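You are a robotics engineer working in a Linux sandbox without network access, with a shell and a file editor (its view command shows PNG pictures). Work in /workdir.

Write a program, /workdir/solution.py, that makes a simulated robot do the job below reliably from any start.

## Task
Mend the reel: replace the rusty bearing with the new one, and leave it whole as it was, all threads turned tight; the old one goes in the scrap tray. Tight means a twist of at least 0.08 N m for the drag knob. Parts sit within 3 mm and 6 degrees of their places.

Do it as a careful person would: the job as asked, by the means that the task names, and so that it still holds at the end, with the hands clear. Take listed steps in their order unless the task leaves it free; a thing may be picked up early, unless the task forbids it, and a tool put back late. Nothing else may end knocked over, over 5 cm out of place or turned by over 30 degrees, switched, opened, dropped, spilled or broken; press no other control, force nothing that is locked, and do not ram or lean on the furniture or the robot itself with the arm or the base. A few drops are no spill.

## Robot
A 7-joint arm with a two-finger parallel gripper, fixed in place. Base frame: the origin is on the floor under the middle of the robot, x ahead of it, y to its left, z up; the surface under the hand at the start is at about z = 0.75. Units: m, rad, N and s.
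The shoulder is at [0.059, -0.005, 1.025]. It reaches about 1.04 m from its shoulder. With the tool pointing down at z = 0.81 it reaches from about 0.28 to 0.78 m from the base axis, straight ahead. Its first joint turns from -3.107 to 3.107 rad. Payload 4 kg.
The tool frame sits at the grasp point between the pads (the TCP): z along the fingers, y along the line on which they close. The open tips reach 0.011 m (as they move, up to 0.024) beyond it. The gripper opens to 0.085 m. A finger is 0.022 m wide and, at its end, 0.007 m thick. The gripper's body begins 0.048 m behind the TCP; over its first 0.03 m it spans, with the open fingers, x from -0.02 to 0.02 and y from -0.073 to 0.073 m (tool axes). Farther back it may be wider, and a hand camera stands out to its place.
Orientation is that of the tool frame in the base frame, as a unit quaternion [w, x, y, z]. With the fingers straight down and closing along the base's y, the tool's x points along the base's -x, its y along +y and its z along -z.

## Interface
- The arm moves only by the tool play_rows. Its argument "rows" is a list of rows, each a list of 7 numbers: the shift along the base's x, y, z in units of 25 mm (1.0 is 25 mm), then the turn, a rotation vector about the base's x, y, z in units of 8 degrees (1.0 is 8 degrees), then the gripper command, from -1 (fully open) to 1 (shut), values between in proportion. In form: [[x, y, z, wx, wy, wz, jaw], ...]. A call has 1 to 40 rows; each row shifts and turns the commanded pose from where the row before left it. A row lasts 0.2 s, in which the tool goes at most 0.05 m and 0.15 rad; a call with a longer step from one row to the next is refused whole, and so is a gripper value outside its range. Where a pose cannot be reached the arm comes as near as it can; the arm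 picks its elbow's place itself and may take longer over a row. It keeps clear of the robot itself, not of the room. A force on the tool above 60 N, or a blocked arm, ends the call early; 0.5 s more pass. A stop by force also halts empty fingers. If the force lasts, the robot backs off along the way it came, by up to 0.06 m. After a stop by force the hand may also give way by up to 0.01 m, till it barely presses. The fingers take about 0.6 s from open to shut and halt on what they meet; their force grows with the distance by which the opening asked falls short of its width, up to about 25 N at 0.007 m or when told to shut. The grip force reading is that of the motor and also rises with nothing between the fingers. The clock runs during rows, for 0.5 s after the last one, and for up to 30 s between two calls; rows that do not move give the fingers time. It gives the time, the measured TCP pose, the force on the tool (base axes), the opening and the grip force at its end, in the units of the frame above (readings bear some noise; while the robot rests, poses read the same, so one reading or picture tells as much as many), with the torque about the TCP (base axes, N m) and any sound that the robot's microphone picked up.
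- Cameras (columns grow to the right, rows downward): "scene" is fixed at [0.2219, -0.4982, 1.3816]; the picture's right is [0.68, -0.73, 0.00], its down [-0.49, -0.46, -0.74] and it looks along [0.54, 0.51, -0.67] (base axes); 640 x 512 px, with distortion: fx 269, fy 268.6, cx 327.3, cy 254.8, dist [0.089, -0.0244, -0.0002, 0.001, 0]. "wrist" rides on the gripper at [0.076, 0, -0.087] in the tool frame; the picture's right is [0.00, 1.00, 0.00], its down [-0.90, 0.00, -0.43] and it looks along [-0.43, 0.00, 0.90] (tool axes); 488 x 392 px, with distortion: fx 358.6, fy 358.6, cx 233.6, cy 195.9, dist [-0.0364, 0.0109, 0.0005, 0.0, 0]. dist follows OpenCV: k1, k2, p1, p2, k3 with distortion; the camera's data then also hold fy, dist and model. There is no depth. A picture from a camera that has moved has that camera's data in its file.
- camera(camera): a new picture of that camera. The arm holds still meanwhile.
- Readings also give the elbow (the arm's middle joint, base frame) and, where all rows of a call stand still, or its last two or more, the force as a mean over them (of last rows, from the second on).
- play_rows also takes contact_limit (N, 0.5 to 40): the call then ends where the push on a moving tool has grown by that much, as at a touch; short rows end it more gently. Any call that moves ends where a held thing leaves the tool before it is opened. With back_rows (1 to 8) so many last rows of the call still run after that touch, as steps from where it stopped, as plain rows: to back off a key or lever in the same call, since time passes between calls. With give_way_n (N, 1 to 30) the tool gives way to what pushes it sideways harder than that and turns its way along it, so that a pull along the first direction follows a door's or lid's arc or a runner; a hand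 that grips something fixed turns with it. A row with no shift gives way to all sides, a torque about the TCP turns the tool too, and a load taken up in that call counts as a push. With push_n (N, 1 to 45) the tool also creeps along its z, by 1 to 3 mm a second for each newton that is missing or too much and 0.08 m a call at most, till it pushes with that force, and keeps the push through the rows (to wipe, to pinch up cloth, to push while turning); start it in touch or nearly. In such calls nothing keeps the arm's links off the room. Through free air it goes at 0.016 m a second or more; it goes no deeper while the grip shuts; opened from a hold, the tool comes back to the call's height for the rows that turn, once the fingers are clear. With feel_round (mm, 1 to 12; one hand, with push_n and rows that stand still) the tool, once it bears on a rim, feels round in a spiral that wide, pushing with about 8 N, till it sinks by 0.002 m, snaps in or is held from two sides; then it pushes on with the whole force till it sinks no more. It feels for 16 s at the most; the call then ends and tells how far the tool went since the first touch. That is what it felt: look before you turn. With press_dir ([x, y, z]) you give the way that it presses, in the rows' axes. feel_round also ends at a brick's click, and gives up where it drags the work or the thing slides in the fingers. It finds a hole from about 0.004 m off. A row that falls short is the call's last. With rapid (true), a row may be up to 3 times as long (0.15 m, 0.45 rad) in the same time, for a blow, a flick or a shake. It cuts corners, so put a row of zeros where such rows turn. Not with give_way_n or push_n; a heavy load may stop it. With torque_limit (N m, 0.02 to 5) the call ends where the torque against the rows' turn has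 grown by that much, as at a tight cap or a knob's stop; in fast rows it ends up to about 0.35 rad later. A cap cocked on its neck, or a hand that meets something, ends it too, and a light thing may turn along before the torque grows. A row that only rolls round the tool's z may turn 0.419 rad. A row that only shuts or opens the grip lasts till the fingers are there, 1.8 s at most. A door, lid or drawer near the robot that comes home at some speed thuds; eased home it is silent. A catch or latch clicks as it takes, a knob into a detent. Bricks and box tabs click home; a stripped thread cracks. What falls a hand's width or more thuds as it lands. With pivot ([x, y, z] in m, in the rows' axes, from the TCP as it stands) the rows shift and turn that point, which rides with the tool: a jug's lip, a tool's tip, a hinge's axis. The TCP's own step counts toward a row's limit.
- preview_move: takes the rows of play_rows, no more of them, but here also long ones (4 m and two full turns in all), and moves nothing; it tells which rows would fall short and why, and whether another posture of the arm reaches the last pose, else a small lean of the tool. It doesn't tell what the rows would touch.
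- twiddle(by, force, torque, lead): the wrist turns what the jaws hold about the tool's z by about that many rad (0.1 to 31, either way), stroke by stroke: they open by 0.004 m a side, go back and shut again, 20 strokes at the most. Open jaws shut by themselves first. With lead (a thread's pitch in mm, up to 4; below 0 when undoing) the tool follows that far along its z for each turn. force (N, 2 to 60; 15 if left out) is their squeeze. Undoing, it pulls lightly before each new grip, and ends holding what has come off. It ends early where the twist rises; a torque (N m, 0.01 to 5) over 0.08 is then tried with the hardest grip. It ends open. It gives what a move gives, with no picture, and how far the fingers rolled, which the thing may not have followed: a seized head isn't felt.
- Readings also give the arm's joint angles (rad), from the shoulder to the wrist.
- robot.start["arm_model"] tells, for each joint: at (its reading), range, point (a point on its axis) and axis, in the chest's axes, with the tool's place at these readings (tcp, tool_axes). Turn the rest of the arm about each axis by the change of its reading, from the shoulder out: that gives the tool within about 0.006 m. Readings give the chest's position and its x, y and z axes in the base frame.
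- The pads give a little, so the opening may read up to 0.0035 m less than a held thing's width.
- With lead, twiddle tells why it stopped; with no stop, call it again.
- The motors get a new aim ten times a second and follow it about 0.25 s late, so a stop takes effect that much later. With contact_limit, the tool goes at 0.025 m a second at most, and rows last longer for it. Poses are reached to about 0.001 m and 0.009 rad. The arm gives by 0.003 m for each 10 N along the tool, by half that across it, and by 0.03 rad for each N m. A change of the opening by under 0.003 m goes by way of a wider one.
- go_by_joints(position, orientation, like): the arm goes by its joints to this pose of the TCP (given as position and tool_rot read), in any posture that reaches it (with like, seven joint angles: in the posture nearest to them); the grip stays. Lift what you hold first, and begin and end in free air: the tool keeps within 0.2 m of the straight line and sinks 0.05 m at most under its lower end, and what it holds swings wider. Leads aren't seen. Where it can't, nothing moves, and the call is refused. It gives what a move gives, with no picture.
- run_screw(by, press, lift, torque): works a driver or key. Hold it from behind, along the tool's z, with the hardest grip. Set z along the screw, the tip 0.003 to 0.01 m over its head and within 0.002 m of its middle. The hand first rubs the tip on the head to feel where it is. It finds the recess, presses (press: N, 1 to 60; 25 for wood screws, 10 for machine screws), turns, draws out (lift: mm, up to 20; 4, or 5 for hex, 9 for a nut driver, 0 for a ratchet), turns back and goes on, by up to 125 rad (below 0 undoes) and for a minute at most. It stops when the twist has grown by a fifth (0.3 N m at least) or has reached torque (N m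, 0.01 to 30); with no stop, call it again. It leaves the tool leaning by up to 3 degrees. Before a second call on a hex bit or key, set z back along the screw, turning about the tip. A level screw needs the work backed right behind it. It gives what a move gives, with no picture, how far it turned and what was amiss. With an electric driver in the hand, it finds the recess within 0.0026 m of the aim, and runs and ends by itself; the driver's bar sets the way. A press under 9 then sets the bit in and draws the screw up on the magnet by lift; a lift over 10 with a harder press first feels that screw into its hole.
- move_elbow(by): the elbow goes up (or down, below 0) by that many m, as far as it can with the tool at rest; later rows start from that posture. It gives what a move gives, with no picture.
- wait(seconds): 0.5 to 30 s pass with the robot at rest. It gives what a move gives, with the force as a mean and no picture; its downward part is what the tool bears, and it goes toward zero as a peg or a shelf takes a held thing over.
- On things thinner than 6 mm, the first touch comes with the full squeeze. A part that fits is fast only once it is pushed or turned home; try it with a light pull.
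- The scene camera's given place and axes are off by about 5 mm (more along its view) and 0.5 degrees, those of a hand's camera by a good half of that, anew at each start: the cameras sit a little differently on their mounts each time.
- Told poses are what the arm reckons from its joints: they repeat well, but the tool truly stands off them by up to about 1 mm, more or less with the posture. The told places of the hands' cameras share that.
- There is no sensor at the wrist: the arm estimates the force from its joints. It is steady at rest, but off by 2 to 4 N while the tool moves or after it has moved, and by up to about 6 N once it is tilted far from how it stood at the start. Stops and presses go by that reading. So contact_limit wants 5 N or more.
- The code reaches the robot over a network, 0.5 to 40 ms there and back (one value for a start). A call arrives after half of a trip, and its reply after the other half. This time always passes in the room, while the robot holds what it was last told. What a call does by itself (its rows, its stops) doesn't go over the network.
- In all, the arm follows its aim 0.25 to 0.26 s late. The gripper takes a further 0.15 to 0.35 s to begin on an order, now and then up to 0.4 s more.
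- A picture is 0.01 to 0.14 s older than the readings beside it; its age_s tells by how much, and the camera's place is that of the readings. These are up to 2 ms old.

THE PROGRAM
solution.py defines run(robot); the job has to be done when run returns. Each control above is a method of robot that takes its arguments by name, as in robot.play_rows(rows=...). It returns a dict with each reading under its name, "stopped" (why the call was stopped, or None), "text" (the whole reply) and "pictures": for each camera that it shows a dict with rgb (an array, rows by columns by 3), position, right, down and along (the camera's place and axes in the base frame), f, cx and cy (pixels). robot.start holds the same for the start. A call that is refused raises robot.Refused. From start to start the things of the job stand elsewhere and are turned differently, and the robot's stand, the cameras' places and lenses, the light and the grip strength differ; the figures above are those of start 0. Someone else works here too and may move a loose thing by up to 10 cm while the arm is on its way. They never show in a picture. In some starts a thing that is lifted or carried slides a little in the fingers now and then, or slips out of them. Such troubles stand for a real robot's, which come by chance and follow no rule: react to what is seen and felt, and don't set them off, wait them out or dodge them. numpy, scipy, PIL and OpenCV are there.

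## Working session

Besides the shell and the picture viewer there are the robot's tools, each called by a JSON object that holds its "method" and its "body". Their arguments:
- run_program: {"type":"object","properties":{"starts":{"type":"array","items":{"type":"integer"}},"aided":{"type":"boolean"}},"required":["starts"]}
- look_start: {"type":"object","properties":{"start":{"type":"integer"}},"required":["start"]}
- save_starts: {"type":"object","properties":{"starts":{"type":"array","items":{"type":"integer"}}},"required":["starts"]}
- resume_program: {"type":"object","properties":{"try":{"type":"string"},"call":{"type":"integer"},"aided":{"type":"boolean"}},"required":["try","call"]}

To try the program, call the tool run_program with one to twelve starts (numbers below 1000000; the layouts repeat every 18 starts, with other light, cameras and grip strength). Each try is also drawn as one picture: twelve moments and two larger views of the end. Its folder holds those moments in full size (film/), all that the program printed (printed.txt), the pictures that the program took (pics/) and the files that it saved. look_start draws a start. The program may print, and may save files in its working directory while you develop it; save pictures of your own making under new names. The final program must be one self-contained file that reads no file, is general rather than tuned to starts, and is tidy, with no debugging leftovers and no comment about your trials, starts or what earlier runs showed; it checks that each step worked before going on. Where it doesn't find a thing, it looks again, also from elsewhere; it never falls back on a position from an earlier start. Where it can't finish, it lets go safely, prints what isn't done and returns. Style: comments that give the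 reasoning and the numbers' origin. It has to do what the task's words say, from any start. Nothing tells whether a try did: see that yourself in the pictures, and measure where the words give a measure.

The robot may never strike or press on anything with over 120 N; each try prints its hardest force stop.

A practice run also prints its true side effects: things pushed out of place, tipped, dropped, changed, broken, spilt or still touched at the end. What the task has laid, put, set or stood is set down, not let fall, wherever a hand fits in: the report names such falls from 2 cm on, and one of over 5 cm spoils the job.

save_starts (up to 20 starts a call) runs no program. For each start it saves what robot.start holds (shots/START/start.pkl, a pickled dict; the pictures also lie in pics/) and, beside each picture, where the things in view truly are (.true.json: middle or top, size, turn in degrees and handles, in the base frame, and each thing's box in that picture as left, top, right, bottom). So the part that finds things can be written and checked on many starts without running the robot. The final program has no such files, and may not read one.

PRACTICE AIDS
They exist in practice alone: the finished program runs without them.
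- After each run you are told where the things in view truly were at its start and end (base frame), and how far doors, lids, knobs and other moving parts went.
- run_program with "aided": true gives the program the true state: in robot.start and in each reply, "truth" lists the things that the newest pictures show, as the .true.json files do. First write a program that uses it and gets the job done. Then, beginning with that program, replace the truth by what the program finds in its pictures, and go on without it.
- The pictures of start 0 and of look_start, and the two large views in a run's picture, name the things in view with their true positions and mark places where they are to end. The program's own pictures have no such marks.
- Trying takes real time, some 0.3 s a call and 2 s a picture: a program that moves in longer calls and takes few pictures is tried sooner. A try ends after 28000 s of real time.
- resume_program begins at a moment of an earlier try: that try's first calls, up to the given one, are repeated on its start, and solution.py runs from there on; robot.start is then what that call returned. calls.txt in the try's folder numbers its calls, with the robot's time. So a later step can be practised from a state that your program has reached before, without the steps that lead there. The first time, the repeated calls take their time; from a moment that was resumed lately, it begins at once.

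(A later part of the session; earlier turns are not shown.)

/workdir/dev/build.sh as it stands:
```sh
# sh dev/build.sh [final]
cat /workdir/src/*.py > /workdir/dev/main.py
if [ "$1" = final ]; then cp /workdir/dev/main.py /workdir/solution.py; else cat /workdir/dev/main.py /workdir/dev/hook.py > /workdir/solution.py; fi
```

```bash
cd /workdir && sh dev/build.sh final && wc -l solution.py && python3 -m pyflakes solution.py 2>/dev/null; python3 -c "import ast;ast.parse(open('solution.py').read())"; grep -n "truth\|open(\|pickle" solution.py | head; sed -n 1,330p solution.py
```

```text
1170 solution.py
"""Mend the reel: swap its rusty bearing for the new one and put it together again.

The drag knob and the spool are taken off and stood on the mat, the old bearing is
set down in the tray, and the new bearing, the spool and the knob go on the shaft.
Things are found by fitting their outlines to colour edges in the hand camera's
pictures. Each is looked at afresh just before it is gripped and again in the hand,
because it may have been moved or may have slid.

Lengths are in m and angles in degrees unless a comment says otherwise.
"""
from collections import namedtuple
from contextlib import suppress
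from dataclasses import dataclass

import cv2
import numpy as np
from scipy.ndimage import maximum_filter
from scipy.spatial.distance import cdist
from scipy.spatial.transform import Rotation


class Failed(Exception):
    """The job cannot go on."""


class Slipped(Failed):
    """The step has to be begun again."""

    def __init__(self):
        super().__init__("a part was not properly in the hand")


# ---------------------------------------------------------------- geometry

def turn(axis, degrees):
    return Rotation.from_euler(axis, degrees, degrees=True).as_matrix()


def nearest(angle, to, period):
    """The angle, give or take whole periods, that lies nearest to another."""
    return angle + period * round((to - angle) / period)


class Pose:
    """A frame: origin p and axes R. Calling it maps its points into the outer frame."""

    def __init__(self, p, R=np.eye(3)):
        self.p, self.R = np.array(p, float), R

    def __call__(self, points):
        return points @ self.R.T + self.p

    def __matmul__(self, inner):
        return Pose(self(inner.p), self.R @ inner.R)

    def inverse(self):
        return Pose(-self.p @ self.R, self.R.T)

    def nudged(self, by):
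        """Shifted by by[:3] and turned by the rotation vector by[3:] (rad), in its own axes."""
        return self @ Pose(by[:3], Rotation.from_rotvec(by[3:]).as_matrix())

    @property
    def yaw(self):
        return np.degrees(np.arctan2(self.R[1, 0], self.R[0, 0]))


def lathe(*profile, sides=60):
    """Points on circles about z, one circle for each (radius, height) in mm."""
    t = np.arange(sides) * 2 * np.pi / sides
    return np.vstack([np.c_[r * np.cos(t), r * np.sin(t), np.full(sides, z)]
                      for r, z in profile]) / 1000


def block(xs, ys, *profile):
    """Points of a box whose corners, centred at xs and ys, are rounded by the profile (mm)."""
    return np.vstack([lathe(*profile, sides=16) + [x / 1000, y / 1000, 0] for x in xs for y in ys])


def posts(*rows):
    """Upright cylinders (x, y, radius, top), given in mm."""
    return np.array(rows) / 1000


# ---------------------------------------------------------------- the things

# The table's height is the task's; all other sizes are measured on the things themselves.
TABLE = 0.750
MAT = TABLE + 0.010
MAT_HALF = np.array([0.180, 0.110])
TRAY_INSIDE = np.array([0.034, 0.026])      # half sizes
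TRAY_FLOOR = 0.004      # above the tray's foot
REEL_BASE = 0.012       # top of the reel's green base, above its foot
PEG = 0.008             # how high the peg holds the new bearing over the mat
SHAFT_TIP = 0.164       # above the reel's foot
PITCH = 0.001           # of the knob's thread
THREAD = 0.006          # how far the knob travels on it

# A convex cloud of points, and the colour that lies just inside or just outside its silhouette.
Outline = namedtuple("Outline", "points colour inside")


@dataclass(frozen=True, eq=False)
class Thing:
    """Something to be found. Its frame stands on its underside, with z along its axis."""
    name: str
    outlines: tuple     # the first is the one it is searched by
    bulk: np.ndarray    # posts that enclose it, for keeping the hand clear
    period: int         # it looks the same again after this turn; 0 if it is round


@dataclass(frozen=True, eq=False)
class Part(Thing):
    """Something that goes on the shaft."""
    seat: float         # its underside above the reel's foot, when it is in place
    grip: float         # the TCP above its underside, when it is held
    width: float        # the opening that holds it
    clear: float        # the opening with which the fingers pass it


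# The reel's origin is under the shaft, and its x points to the stub of rod.
REEL = Thing(
    "reel", (Outline(block((-44, 75), (-70, 70), (0, 0), (0, 11.6)), "green", True),),
    posts((0, 0, 4, 164), (0, 0, 30, 109), (0, 36, 9, 140), (0, -36, 9, 140),   # shaft, rotor
          (55, 0, 14, 112), (-35, 63, 16, 65), (-12, 42, 14, 60),               # rod, crank
          *[(x, y, 23, 12) for x in (-26, 15, 57) for y in (-52, -17, 17, 52)]), 360)
TRAY = Thing(
    "tray", (Outline(block((-30.2, 30.2), (-23.1, 23.1), (8, 0), (8.7, 16)), "red", True),),
    posts(*[(x, y, 4, 16) for x in range(-36, 37, 8) for y in (-29, 29)],
          *[(x, y, 4, 16) for x in (-37, 37) for y in range(-24, 25, 8)]), 180)

CONE = Outline(lathe((18, 0), (15, 11)), "grey", True)
WING = Outline(block((-14.2, 14.2), (-2.3, 2.3), (2.8, 13), (2.8, 23.2), (2, 25.2), (0, 26)), "red", True)
# The knob's x runs along its wing. The finger tips reach 24.5 mm past the TCP, so they
# hold the upper 11 mm of the wing and stay 2 mm over the cone.
KNOB = Part("drag knob", (WING,), posts((0, 0, 18, 26)), 180,
            seat=0.154, grip=0.0395, width=0.010, clear=0.048)

FLANGE = Outline(lathe((28, 43.8), (28, 47.5)), "gold", True)
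# The spool is held by its flange, so far up the pads that the tips end 3 mm over its skirt.
SPOOL = Part("spool", (FLANGE, Outline(lathe((4.15, 48)), "gold", False)), posts((0, 0, 29, 48)), 0,
             seat=0.106, grip=0.041, width=0.053, clear=0.075)

# A bearing is held as deep as the rotor under it allows: the tips end 4 mm below it.
BEARING = dict(bulk=posts((0, 0, 11, 7)), period=0, seat=0.116, grip=0.0205, width=0.021, clear=0.040)
NEW = Part("new bearing", (Outline(lathe((9.15, 7)), "seal", True),
                           Outline(lathe((6, 7)), "seal", False)), **BEARING)
OLD = Part("old bearing", (Outline(lathe((11, 0), (11, 7)), "rust", True),
                           Outline(lathe((3.9, 7)), "rust", False)), **BEARING)


# ---------------------------------------------------------------- seeing

# Hue, half the width of the hue window, and least saturation. Hue hardly changes with
# the light, while brightness does. The table's wood, at a hue of 24 to 27, is in none.
COLOURS = {"red": (0, 9, 0.45), "rust": (13, 7, 0.45), "gold": (41, 11, 0.5),
           "green": (148, 25, 0.25), "blue": (219, 18, 0.25)}
# Mat and wood in a balanced picture: the logs of red and of blue over green.
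BACKDROP = np.array([(-0.36, 0.35), (0.49, -0.62)])
# How far the hand camera may sit off its told place (m, then rad, in its own axes).
MOUNT_DOUBT = np.array([0.002, 0.002, 0.004, 0.004, 0.004, 0.004])
# How far a fit may shift and turn a thing (m, then rad, in the thing's own axes).
LEVEL = np.array([0.01, 0.01, 0, 0, 0, 0.2])
ANY_HEIGHT = LEVEL + [0, 0, 0.01, 0, 0, 0]
HELD = np.array([0.0007, 0.0003, 0.0012, 0, 0, 0])
SLID = np.array([0, 0.0003, 0.005, 0, 0, 0])
SWELL = 0.6             # pixels by which blur and glare push an edge in or out, all round

Fit = namedtuple("Fit", "pose support mount")


def ramp(value, low, high):
    return np.clip((value - low) / (high - low), 0, 1)


def sample(image, uv):
    uv = uv.astype(np.float32)
    return cv2.remap(image, uv[..., 0], uv[..., 1], cv2.INTER_LINEAR)


def white_balance(rgb):
    """The channel gains that give most pixels the colours of the mat and of the wood."""
    pixels = cv2.blur(rgb.astype(np.float32), (3, 3)).reshape(-1, 3)
    pixels = pixels[(pixels.min(1) > 8) & (pixels.max(1) < 240)]
    chroma = np.log(pixels[:, [0, 2]] / pixels[:, [1]])
    bins = np.linspace(-0.61, 0.61, 62)     # logs of the gains, 2 % apart
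    votes = np.prod([cv2.GaussianBlur(np.histogram2d(*(chroma - known).T, bins)[0], (0, 0), 2.5)
                     for known in BACKDROP], axis=0)
    red, blue = bins[list(np.unravel_index(votes.argmax(), votes.shape))] + 0.01
    return np.exp([-red, 0, -blue], dtype=np.float32)


class View:
    """A picture with its camera; for the hand camera, also where the fingers were."""

    def __init__(self, picture, gains=None, mount=None, hand=None, opening=0.0):
        axes = np.array([picture["right"], picture["down"], picture["along"]]).T
        self.camera = Pose(picture["position"], axes).nudged(np.zeros(6) if mount is None else mount)
        self.doubt = MOUNT_DOUBT * (mount is None)
        self.focal = np.array([picture["f"], picture.get("fy", picture["f"])])
        self.middle = np.array([picture["cx"], picture["cy"]])
        self.dist = picture.get("dist", np.zeros(5))
        self.hand, self.opening = hand, opening
        self.gains = white_balance(picture["rgb"]) if gains is None else gains
        self.rgb = cv2.GaussianBlur(picture["rgb"] * self.gains / 255, (0, 0), 0.6)
        self.size = np.array(self.rgb.shape[1::-1])
        hue, sat, val = cv2.split(cv2.cvtColor(self.rgb, cv2.COLOR_RGB2HSV))
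        self.colour = {name: ramp(abs((hue - mid + 180) % 360 - 180), half + 2, half - 2)
                       * ramp(sat, least - 0.08, least + 0.08) * ramp(val, 0.03, 0.07)
                       for name, (mid, half, least) in COLOURS.items()}
        # The bearing's seal has the mat's hue, but is either purer or much stronger.
        blue = self.colour["blue"]
        mat = blue >= min(0.5, blue.max())
        stronger, brighter = (v / (float(np.median(v[mat])) + 1e-3) for v in (sat * val, val))
        self.colour["seal"] = blue * np.maximum(ramp(sat, 0.55, 0.7), ramp(stronger, 1.4, 1.9))
        # Paper is as grey as the floor, but brighter.
        self.colour["grey"] = ramp(sat, 0.35, 0.25)
        self.colour["pale"] = self.colour["grey"] * ramp(brighter, 1.1, 1.4)

    def project(self, points, camera=None):
        q = (camera or self.camera).inverse()(points)
        x, y = (q[:, :2] / np.maximum(q[:, 2:], 1e-3)).T
        k1, k2, p1, p2, k3 = self.dist
        r2 = np.minimum(x * x + y * y, 2.5)     # past the corners the polynomial would fold back
        gain = 1 + r2 * (k1 + r2 * (k2 + r2 * k3))
        return np.c_[x * gain + 2 * p1 * x * y + p2 * (r2 + 2 * x * x),
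                     y * gain + 2 * p2 * x * y + p1 * (r2 + 2 * y * y)] * self.focal + self.middle

    def shows(self, points):
        """Which points lie in the picture and not behind a finger."""
        uv = self.project(points)
        shown = (uv > 2).all(1) & (uv < self.size - 3).all(1)
        if self.hand:
            eye, q = self.hand.inverse()(self.camera.p), self.hand.inverse()(points)
            for x in (-0.012, 0, 0.012):    # where each ray crosses the fingers' 22 mm width
                share = np.clip((x - eye[0]) / np.maximum(q[:, 0] - eye[0], 1e-6), 0, 1)
                cross = eye + share[:, None] * (q - eye)
                shown &= ~((abs(cross[:, 0]) < 0.0125) & (cross[:, 2] > -finger_reach(self.opening))
                           & (abs(cross[:, 1]) > self.opening / 2 - 0.001))
        return shown

    def plan(self, colour, centre, span, cell, z):
        """A colour as seen from straight above in the plane at z, and the cells' places."""
        steps = np.arange(-span, span, cell)
        xy = np.stack(np.meshgrid(centre[0] + steps, centre[1] + steps), axis=-1)
        points = np.c_[xy.reshape(-1, 2), np.full(len(steps) ** 2, z)]
        seen = sample(self.colour[colour], self.project(points).reshape(xy.shape))
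        return seen * self.shows(points).reshape(seen.shape), xy


def edges(view, camera, outline, pose, reach):
    """Match an outline's silhouette to colour edges up to reach pixels across it.

    Gives the matched points (in the thing's frame), the silhouette's outward normals
    there, the edges' pixels, and how many of the points tried could have been seen.
    """
    uv = view.project(pose(outline.points), camera)
    a = cv2.convexHull(uv.astype(np.float32), returnPoints=False)[:, 0]
    b = np.roll(a, -1)
    length = np.linalg.norm(uv[b] - uv[a], axis=1) + 1e-9
    end = np.cumsum(length)
    count = int(np.clip(end[-1] / 3, 24, 120))
    along = (np.arange(count) + 0.5) * end[-1] / count
    k = np.searchsorted(end, along)
    share = ((end[k] - along) / length[k])[:, None]
    points = outline.points[a[k]] * share + outline.points[b[k]] * (1 - share)
    normal = (uv[b] - uv[a])[k, ::-1] * [1, -1] / length[k, None]
    uv = view.project(pose(points), camera)

    # The colour class tells which edge is meant; the plain gradient places it.
    reach = min(reach, max(2, end[-1] // 18))       # stay off a small outline's far side
    across = np.arange(-reach - 3, reach + 3.1, 0.5)
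    lines = uv[:, None] + normal[:, None] * across[:, None]
    rgb, member = sample(view.rgb, lines), sample(view.colour[outline.colour], lines)
    gradient = np.linalg.norm(rgb[:, 5:-3] - rgb[:, 3:-5], axis=2)
    drop = (member[:, :-8] - member[:, 8:]) * (1 if outline.inside else -1)
    across = across[4:-4]
    peak = np.argmax(gradient * np.maximum(drop, 0) * np.exp(-0.5 * (across / reach) ** 2), axis=1)
    weight = (abs(across - across[peak, None]) < 1.1) * gradient ** 2 + 1e-12
    target = uv + normal * (weight @ across / weight.sum(1))[:, None]
    shown = view.shows(pose(points))
    found = shown & (drop[np.arange(count), peak] > 0.5)
    return points[found], normal[found], target[found], max(shown.sum(), count / 2)


def fit(views, outlines, pose, spread):
    """Move a thing, and the camera if its mount is in doubt, till outlines and edges agree.

    The support is the share of each outline that ends within 1.5 pixels of an edge.
    """
    # The unknowns are the thing's pose, the camera's mount and each outline's swell.
    scale = np.r_[spread, views[0].doubt, np.full(len(outlines), SWELL)]
    basis = np.diag(scale)[scale > 0]
    x = np.zeros(len(basis))        # in units of their spread

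    def placed(x):
        change = x @ basis
        return pose.nudged(change[:6]), [view.camera.nudged(change[6:12]) for view in views]

    def misses(x):
        moved, cameras = placed(x)
        return [((view.project(moved(points), camera) - target) * normal).sum(1) + swell
                for view, camera, row in zip(views, cameras, matches)
                for (points, normal, target, _), swell in zip(row, (x @ basis)[12:])]

    for reach in (14, 8, 5, 3, 2):      # pixels; the first spans 6 mm from where the hand hovers
        moved, cameras = placed(x)
        matches = [[edges(view, camera, outline, moved, reach) for outline in outlines]
                   for view, camera in zip(views, cameras)]
        miss = np.concatenate(misses(x))
        slope = np.array([np.concatenate(misses(x + step)) - miss
                          for step in 1e-3 * np.eye(len(x))]).T / 1e-3
        step = np.zeros(len(x))
        for _ in range(8):
            # Cauchy weights shed false edges; some six neighbours err alike and count as one.
            weighted = slope.T / ((reach / 4) ** 2 + (miss + slope @ step) ** 2) / 6
            step = -np.linalg.solve(weighted @ slope + np.eye(len(x)), weighted @ miss + x)
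        x = x + step
    tried = [match[3] for row in matches for match in row]
    support = [(abs(miss) < 1.5).sum() / count for miss, count in zip(misses(x), tried)]
    return Fit(placed(x)[0], np.reshape(support, (len(views), -1)).mean(0), (x @ basis)[6:12])


def candidates(view, thing, centre, span):
    """Poses level with centre, the likeliest first: where the thing's colour fills its top and no more."""
    outline = thing.outlines[0]
    cell = np.ptp(outline.points[:, :2], axis=0).max() / 22     # so it fits a grid of 45 at any yaw
    seen, xy = view.plan(outline.colour, centre, span, cell, centre[2] + outline.points[:, 2].max())
    yaws = np.arange(0, max(thing.period, 1), 10)
    scores = []
```

```bash
cd /workdir && sed -n 330,760p solution.py
```

```text
    scores = []
    for yaw in yaws:
        corners = (outline.points @ turn("z", yaw).T)[:, :2] / cell + 22
        top = np.zeros((45, 45), np.float32)
        cv2.fillConvexPoly(top, cv2.convexHull(np.round(corners * 16).astype(np.int32)), 1, shift=4)
        band = cv2.dilate(top, np.ones((7, 7))) - top
        scores.append(cv2.filter2D(seen, -1, top / top.sum() - band / band.sum()))
    scores = np.array(scores)
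    peaks = np.argwhere((scores == maximum_filter(scores, (3, 9, 9), mode="wrap")) & (scores > 0.15))
    peaks = sorted(peaks, key=lambda peak: -scores[tuple(peak)])
    return [Pose([*xy[row, column], centre[2]], turn("z", yaws[k])) for k, row, column in peaks]


def knob_likeness(view, pose):
    """How well the knob's cone and wing cover their colours in the picture, from 0 to 1.

    For each colour: what is both painted and seen, as a share of what is either, close by.
    """
    shapes = [view.project(pose(piece.points)) for piece in (CONE, WING)]
    paint = np.zeros(view.size[::-1], np.uint8)
    for label, shape in enumerate(shapes, 1):
        cv2.fillConvexPoly(paint, cv2.convexHull(np.int32(shape * 16)), label, shift=4)
    border = int(np.ptp(np.vstack(shapes), axis=0).max() / 8) + 1
    near = cv2.dilate(paint, np.ones((2 * border + 1, 2 * border + 1))) > 0
    painted = paint[near] == [[1], [2]]
    seen = np.array([view.colour[piece.colour][near] for piece in (CONE, WING)])
    return np.mean((painted * seen).sum(1) / (np.maximum(painted, seen).sum(1) + 1))

# ---------------------------------------------------------------- the arm

# The hand frame is the tool frame turned over: z up the fingers, the camera toward -x.
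OVER = np.diag([-1.0, 1.0, -1.0])
SHOULDER = np.array([0.059, -0.005, 1.025])
WIDE = 0.085
MARGIN = 0.014          # kept between the hand and all else while travelling
SAG = 0.012             # more under a carried part, which may slide down in the fingers


def finger_reach(opening):
    """How far the tips stand past the TCP; they swing forward as they close."""
    return np.interp(opening, (0.025, 0.055, WIDE), (0.0245, 0.0195, 0.011))


def hand_points(opening, part=None, in_hand=None):
    """Points on the underside of the hand and of a part that it holds, in the hand frame."""
    half = max(opening, part.width if part else 0) / 2
    slabs = [(-0.011, 0.011, half, half + 0.011, -finger_reach(2 * half)),  # finger tips
             (-0.012, 0.012, half, half + 0.020, 0.0),                      # finger links
             (-0.014, 0.014, half, half + 0.034, 0.02),
             (-0.020, 0.020, 0, 0.073, 0.045),                              # knuckles
             (-0.097, 0.057, 0, 0.020, 0.08)]                               # camera and its mount
    points = np.array([(x, side * y, z) for x0, x1, y0, y1, z in slabs for side in (-1, 1)
                       for x in np.linspace(x0, x1, int((x1 - x0) / 0.015) + 2)
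                       for y in np.linspace(y0, y1, int((y1 - y0) / 0.015) + 2)])
    points = np.vstack([points, lathe((38, 85), (46, 140), sides=16)])      # palm and wrist
    if not part:
        return points
    radius, height = part.bulk[0, 2:] * 1000
    return np.vstack([points, in_hand(lathe((radius, 0), (radius / 2, 0), (radius, height), sides=12))])


def bearing_of(xy):
    """The direction from the shoulder to a place."""
    return np.degrees(np.arctan2(xy[1] - SHOULDER[1], xy[0] - SHOULDER[0]))


def ceiling(xy):
    """The highest TCP with the fingers down, 10 mm short of a straight arm.

    Of the arm's reach, 0.735 m lie between shoulder and wrist, and 0.31 m hang below that.
    """
    out = np.linalg.norm(xy - SHOULDER[:2], axis=-1)
    return SHOULDER[2] + np.sqrt(np.maximum(0.735 ** 2 - out ** 2, 0)) - 0.31 - 0.01


def middle_yaw(xy):
    """The yaw at which the last joint is in the middle of its range."""
    return bearing_of(xy) + 180


def yaws_at(xy, yaw, period):
    """The yaws, whole periods off the given one, that leave the last joint 20 degrees to spare."""
    middle = middle_yaw(xy)
    return [y for y in nearest(yaw, middle, period) + period * np.arange(-12, 13) if abs(y - middle) <= 155]


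class Arm:
    """Turns wanted poses into rows, and so has to keep track of the commanded pose."""

    def __init__(self, robot):
        self.robot = robot
        self.opening = WIDE
        self.adopt(robot.start)

    @property
    def hand(self):
        """The measured hand frame."""
        w, x, y, z = self.reading["tool_rot"]
        return Pose(self.reading["position"], Rotation.from_quat([x, y, z, w]).as_matrix() @ OVER)

    @property
    def state(self):
        """The commanded x, y, z and yaw; the fingers always point down."""
        return np.r_[self.aim.p, self.yaw]

    def adopt(self, reading):
        """After a stop, rows go on from where the tool is."""
        self.reading = reading
        self.aim = self.hand
        self.yaw = nearest(self.aim.yaw, middle_yaw(self.aim.p) + np.degrees(reading["joint angles"][6]), 360)

    def swing_to(self, xy, z, yaw):
        """Go by the joints into the plain elbow-up posture that all later rows rely on."""
        x, y, k, w = Rotation.from_matrix(turn("z", yaw) @ OVER).as_quat().tolist()
        like = [-np.radians(bearing_of(xy)), 0.5, 0, 1.2, 0, 1.4, np.radians(yaw - middle_yaw(xy))]
        self.adopt(self.robot.go_by_joints(position=[float(v) for v in (*xy, z)],
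                                           orientation=[w, x, y, k], like=[float(q) for q in like]))

    def go(self, *legs, **guards):
        """Play legs one after another, and tell whether all of them ran to their end.

        A leg is a dict of what changes (xy, z, yaw, opening), and may limit the step of its rows.
        """
        rows = []
        start = state = self.state
        if not np.allclose(self.aim.R, turn("z", self.yaw), rtol=0, atol=1e-6):
            legs = ({}, *legs)      # a first row takes out the lean left by a stop
        for leg in legs:
            goal = np.r_[leg.get("xy", state[:2]), leg.get("z", state[2]), leg.get("yaw", state[3])]
            self.opening = leg.get("opening", self.opening)
            shift = np.linalg.norm(goal[:3] - state[:3])
            # A row may turn 8.6 degrees, or 24 if it does nothing else.
            count = max(shift / leg.get("step", 0.04), abs(goal[3] - state[3]) / (8 if shift else 22.5))
            for pose in np.linspace(state, goal, max(1, int(np.ceil(count - 1e-6))) + 1)[1:]:
                aim = Pose(pose[:3], turn("z", pose[3]))
                twist = Rotation.from_matrix(aim.R @ self.aim.R.T).as_rotvec(degrees=True)
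                row = np.r_[(aim.p - self.aim.p) / 0.025, twist / 8, 1 - 2 * self.opening / WIDE]
                rows.append(row.round(7).tolist())
                self.aim = aim
            state = goal
        self.yaw = state[3]
        for first in range(0, len(rows), 40):
            self.reading = self.robot.play_rows(rows=rows[first:first + 40], **guards)
            text = self.reading["text"]
            if self.reading["stopped"] or "stopped" in text or "out of reach" in text:
                self.adopt(self.reading)
                if "row's line" in text:    # after a touch, only what was moving is taken from the tool
                    state = np.where(abs(state - start) > 1e-9, self.state, state)
                    self.aim, self.yaw = Pose(state[:3], turn("z", state[3])), state[3]
                if "left the tool" in text:
                    raise Slipped
                return False
        return True

    def trim(self):
        """In free air, learn how the commanded pose has drifted from its record.

        Poses scatter by half a millimetre from move to move, so only a third is believed.
        """
        off = self.aim.inverse() @ self.hand
        self.aim = self.aim.nudged(np.r_[off.p, Rotation.from_matrix(off.R).as_rotvec()] / 3)

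    def lower(self, z, force=6):
        """Go down to z, slower for the last 12 mm; tell whether nothing was touched."""
        near = min(self.aim.p[2], z + 0.012)
        return self.go(dict(z=near, step=0.005), dict(z=z, step=0.0025), contact_limit=force)

    def rest(self, seconds):
        self.reading = self.robot.wait(seconds=seconds)


# ---------------------------------------------------------------- the bench

def lifted(outline, z):
    return outline._replace(points=outline.points + [0, 0, z])


def within(frame, xy, half):
    """Whether a place lies in the rectangle of these half sizes about a frame."""
    return bool((abs(frame.inverse()(np.r_[xy[:2], frame.p[2]])[:2]) < half).all())


def alike(thing, pose, other, shift, angle=6):
    """Whether two poses of a thing agree to within that shift and angle."""
    change = other.inverse() @ pose
    turned = thing.period and change.yaw - nearest(0, change.yaw, thing.period)
    return np.linalg.norm(change.p[:2]) < shift and abs(turned) < angle


class Bench:
    """What is known of where things are; looks for them and moves the hand among them."""

    def __init__(self, robot):
        self.robot = robot
        self.arm = Arm(robot)
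        self.gains, self.mount = None, None     # the hand camera's colour and offset, once known
        self.mat = None
        self.tall = np.zeros((0, 4))    # posts around whatever stands up beside the mat
        self.at = {}                    # loose things, in the base frame
        self.on_shaft = {part: Pose([0, 0, part.seat]) for part in (OLD, SPOOL, KNOB)}
        self.held, self.in_hand, self.askew = None, None, False

    def where(self, thing):
        """A thing's pose as last known, or None."""
        return self.at[REEL] @ self.on_shaft[thing] if thing in self.on_shaft else self.at.get(thing)

    def forget(self, thing):
        self.at.pop(thing, None)
        self.on_shaft.pop(thing, None)

    # ---- keeping clear

    def obstacles(self, without=None):
        found = [self.tall]
        for thing in {*self.at, *self.on_shaft} - {without}:
            pose, (x, y, radius, height) = self.where(thing), thing.bulk.T
            found.append(np.insert(pose(np.c_[x, y, height]), 2, radius, axis=1))
        return np.vstack(found)

    def body(self, opening):
        return hand_points(opening, self.held, self.in_hand)

    @staticmethod
    def room(points, obstacles):
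        """The least gap, sideways or upward, between points and posts."""
        sideways = cdist(points[:, :2], obstacles[:, :2]) - obstacles[:, 2]
        return np.maximum(sideways, points[:, 2:] - obstacles[:, 3]).min()

    @staticmethod
    def floor(body, obstacles, xy, yaw, margin=MARGIN):
        """The lowest TCP height at which the body passes over the posts and the mat."""
        points = Pose([*xy, 0], turn("z", yaw))(body)
        over = cdist(points[:, :2], obstacles[:, :2]) - obstacles[:, 2] < margin
        return (np.where(over, obstacles[:, 3], MAT) - points[:, 2:]).max() + margin

    def route(self, xy, yaw, z, opening):
        """Legs that rise, pass over all that stands in the way, and sink toward z as far as is free.

        Far out the arm cannot rise over everything, so the hand may have to turn before
        or after it crosses, or over the reel; failing that, it passes closer by.
        """
        arm = self.arm
        body, obstacles = self.body(max(opening, arm.opening)), self.obstacles()
        here, there, hub = np.r_[arm.aim.p[:2], arm.yaw], np.r_[xy, yaw], self.at[REEL].p[:2]
        for margin in (MARGIN, MARGIN / 2, 0):
            for via in ([], [(*here[:2], yaw)], [(*xy, here[2])], [(*hub, here[2]), (*hub, yaw)]):
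                stops = np.array([here, *via, there])
                way = np.vstack([here] + [
                    np.linspace(a, b, 2 + int(max(abs(b - a) / [0.025, 0.025, 7.5])))[1:]
                    for a, b in zip(stops, stops[1:])])
                need = np.array([self.floor(body, obstacles, p[:2], p[2], margin) for p in way])
                wish = np.maximum(z, need + (SAG if self.held else 0))
                height = np.linspace(max(wish.max(), arm.aim.p[2]), wish.max(), len(way))
                height = np.minimum(height, ceiling(way[:, :2]))
                if (height >= need).all():
                    legs = [dict(xy=p[:2], yaw=p[2], z=h, opening=opening) for p, h in zip(way, height)]
                    return [dict(z=height[0]), *legs[1:], dict(z=min(wish[-1], height[-1]))]
        raise Failed("there is no free way to the next place")

    def travel(self, xy, yaw, z, opening=None):
        """Take the hand to a place, and make sure that it got there with what it held."""
        arrived = self.arm.go(*self.route(xy, yaw, z, self.arm.opening if opening is None else opening))
        self.check_held()
        if not arrived:
            raise Failed("the arm was stopped on its way")
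        self.arm.trim()

    # ---- the part in the hand

    def check_held(self):
        """The pads give by 3.5 mm at most, so fingers that are 6 mm closer are empty."""
        if self.held and self.arm.reading["opening"] < self.held.width - 0.006:
            raise Slipped

    def feel(self, view):
        """See how far the part has slid down in the fingers; if it fits nowhere, it sits askew."""
        before = view.hand @ self.in_hand
        # A fit reaches some 3 mm, and the pads are left after 20. Of equal fits, the first is taken.
        result = max((fit([view], self.held.outlines, before @ Pose([0, 0, -drop]), SLID)
                      for drop in np.arange(0, 0.021, 0.005)),
                     key=lambda result: round(result.support.mean(), 1))
        if np.linalg.norm(result.pose.p - before.p) < 0.003:
            result = fit([view], self.held.outlines, before, HELD)
        self.askew = result.support.mean() < 0.4
        if not self.askew:
            self.in_hand = view.hand.inverse() @ result.pose
            self.in_hand.p[1] = 0       # the fingers centre it

    # ---- finding things

    def look(self):
        picture = self.robot.camera(camera="wrist")["pictures"]["wrist"]
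        view = View(picture, self.gains, self.mount, self.arm.hand, self.arm.reading["opening"])
        if self.held:
            self.feel(view)
        return view

    def outlines(self, thing):
        """A thing's outlines; the reel's include what shows of the parts on it."""
        if thing is not REEL:
            return thing.outlines
        shown = [part for part in (SPOOL, NEW, OLD) if part in self.on_shaft][:1]
        extra = [lifted(part.outlines[0], part.seat) for part in shown]
        if KNOB in self.on_shaft:       # its cone shows against the spool
            extra.append(lifted(CONE._replace(colour="gold", inside=False), self.on_shaft[KNOB].p[2]))
        return (*REEL.outlines, *extra)

    def ground(self, thing, xy):
        """The height of what a thing at this place stands on."""
        if isinstance(thing, Part):
            if TRAY in self.at and within(self.at[TRAY], xy, TRAY_INSIDE):
                return self.at[TRAY].p[2] + TRAY_FLOOR
            if within(self.at[REEL] @ Pose([0.0155, 0, 0]), xy, (0.0595, 0.07)):
                return self.at[REEL].p[2] + REEL_BASE
        return MAT if self.mat is None or within(self.mat, xy, MAT_HALF) else TABLE

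    def screened(self, view, point):
        """Whether the leaflet stands in this line of sight; it bears pictures of the parts."""
        return len(self.tall) and self.room(np.linspace(view.camera.p, point, 50), self.tall) < 0.005

    def suspects(self, view, thing):
        """Rough poses at which the picture may show a loose thing."""
        depth = view.camera.p[2] - MAT
        poses = candidates(view, thing, view.camera(np.array([0, 0, -depth / view.camera.R[2, 2]])), depth)
        if thing is REEL and self.mount is not None:    # its bare base has no front or back
            poses = [pose for pose in poses if pose.R[:, 0] @ self.at[REEL].R[:, 0] > 0]
        if not isinstance(thing, Part):
            return poses[:8]
        # A part stays within 0.33 m of the reel: the mat's half length, a shove and a bounce.
        poses = [pose for pose in poses
                 if within(self.at[REEL], pose.p, 0.33) and not self.screened(view, pose.p)]
        if TRAY in self.at:     # its rim passes for many a wing
            poses.sort(key=lambda pose: within(self.at[TRAY], pose.p, TRAY_INSIDE + 0.015))
        on_reel = candidates(view, thing, self.at[REEL].p + [0, 0, thing.seat], 0.06)
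        return poses[:8] + on_reel[:1]

    def match(self, view, thing):
        """The pose that fits the picture best, if any: where the thing was, on the shaft, or anywhere."""
        def fits(starts):
            results = [fit([view], self.outlines(thing), start, ANY_HEIGHT) for start in starts]
            return [result for result in results if plain(result) > 0]

        def plain(result):      # half of an outline has to show; less of the base, which the reel hides
            if thing is REEL:
                return result.support[0] - 0.3
            return min(result.support[0], result.support.mean()) - 0.5

        before = self.where(thing)
        found = fits([before] if before else [])
        if not found or plain(found[0]) < 0.15:
            if isinstance(thing, Part):
                found += fits(self.at[REEL] @ Pose([0, 0, thing.seat], turn("z", yaw))
                              for yaw in range(0, max(thing.period, 1), 30))
            # Other red things may fit the wing's outline, but they have no cone under them.
            found += [result for result in fits(self.suspects(view, thing))
                      if thing is not KNOB or knob_likeness(view, result.pose) > 0.45]
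        return max(found, key=lambda result: result.support.sum()).pose if found else None

    def find(self, view, thing):
        """Look for a thing in a picture; note its pose and tell whether it is there."""
        if thing in self.on_shaft and not self.find(view, REEL):
            return False
        pose, before = self.match(view, thing), self.where(thing)
        if not pose:
            return False
        if isinstance(thing, Part):
            local = self.at[REEL].inverse() @ pose
            if np.linalg.norm(local.p[:2]) < 0.005 and local.p[2] > thing.seat - 0.01:
                # A knob that was not left there cannot have screwed itself down.
                z = self.on_shaft.get(thing, Pose([0, 0, thing.seat + THREAD * (thing is KNOB)])).p[2]
                self.forget(thing)
                self.on_shaft[thing] = Pose([0, 0, z if abs(z - local.p[2]) < 0.005 else local.p[2]], local.R)
                return True
        # Size alone gives the height to a millimetre or two; what it stands on gives it better.
        levels = [self.ground(thing, pose.p)] + [MAT + PEG] * (thing is NEW)
        level = min(levels, key=lambda z: abs(z - pose.p[2]))
        if abs(level - pose.p[2]) < 0.005 or not isinstance(thing, Part):
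            pose = fit([view], self.outlines(thing), Pose([*pose.p[:2], level], pose.R), LEVEL).pose
        if thing is REEL and self.mount is not None and alike(thing, pose, before, 0.0025, 1.5):
            return True     # one picture of its base is too coarse to better the calibration
        self.forget(thing)
        self.at[thing] = pose
        return True

    def overlook(self, xy):
        """TCP place, yaw and height from which the camera takes in all of the mat around xy."""
        away = bearing_of(xy)
        spot = xy - 0.1 * turn("z", away)[:2, 0]
        return spot, away + 30, min(1.1, ceiling(spot))

    def views(self):
        """Pictures of the bench from ever farther around the reel, taken as they are asked for."""
        centre, here = self.at[REEL].p[:2], self.arm.aim.p[:2]
        self.travel(here, self.arm.yaw, min(1.0, ceiling(here)))
        yield self.look()
        self.travel(*self.overlook(centre))
        yield self.look()
        for radius in (0.1, 0.24):      # to see behind the reel, then beyond the mat
            for angle in range(0, 360, 60):
                xy = centre + radius * turn("z", bearing_of(centre) + angle)[:2, 0]
                yaw = min(yaws_at(xy, self.work_yaw(), 90), key=lambda y: abs(y - self.work_yaw()))
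                top = min(1.05, ceiling(xy))
                if (top > max(0.92, self.floor(self.body(WIDE), self.obstacles(), xy, yaw))
                        and np.linalg.norm(xy) > 0.3):
                    self.travel(xy, yaw, top)
                    yield self.look()

    def search(self, thing, views=None):
        if not any(self.find(view, thing) for view in views or self.views()):
            raise Failed(f"the {thing.name} is nowhere to be seen")

    def approach(self, thing, plan, opening=None):
        """Go to where plan() says and look, until the thing is seen where the plan took it to be."""
        views = self.views()    # each search goes on from the last, past whatever misled that one
        for _ in range(6):
            before = self.where(thing)
            self.travel(*plan(), opening)
            if not self.find(self.look(), thing):
                self.search(thing, views)
            elif alike(thing, self.where(thing), before, 0.006):
                self.travel(*plan())
                return
        raise Failed(f"the {thing.name} cannot be located well enough")

    def work_yaw(self):
        """The fingers close across the rotor's arms; if it can, the camera takes the crank's side."""
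        reel = self.at[REEL]
        return (yaws_at(reel.p, reel.yaw + 270, 360) or yaws_at(reel.p, reel.yaw + 90, 360))[0]

    # ---- getting to know the bench
```

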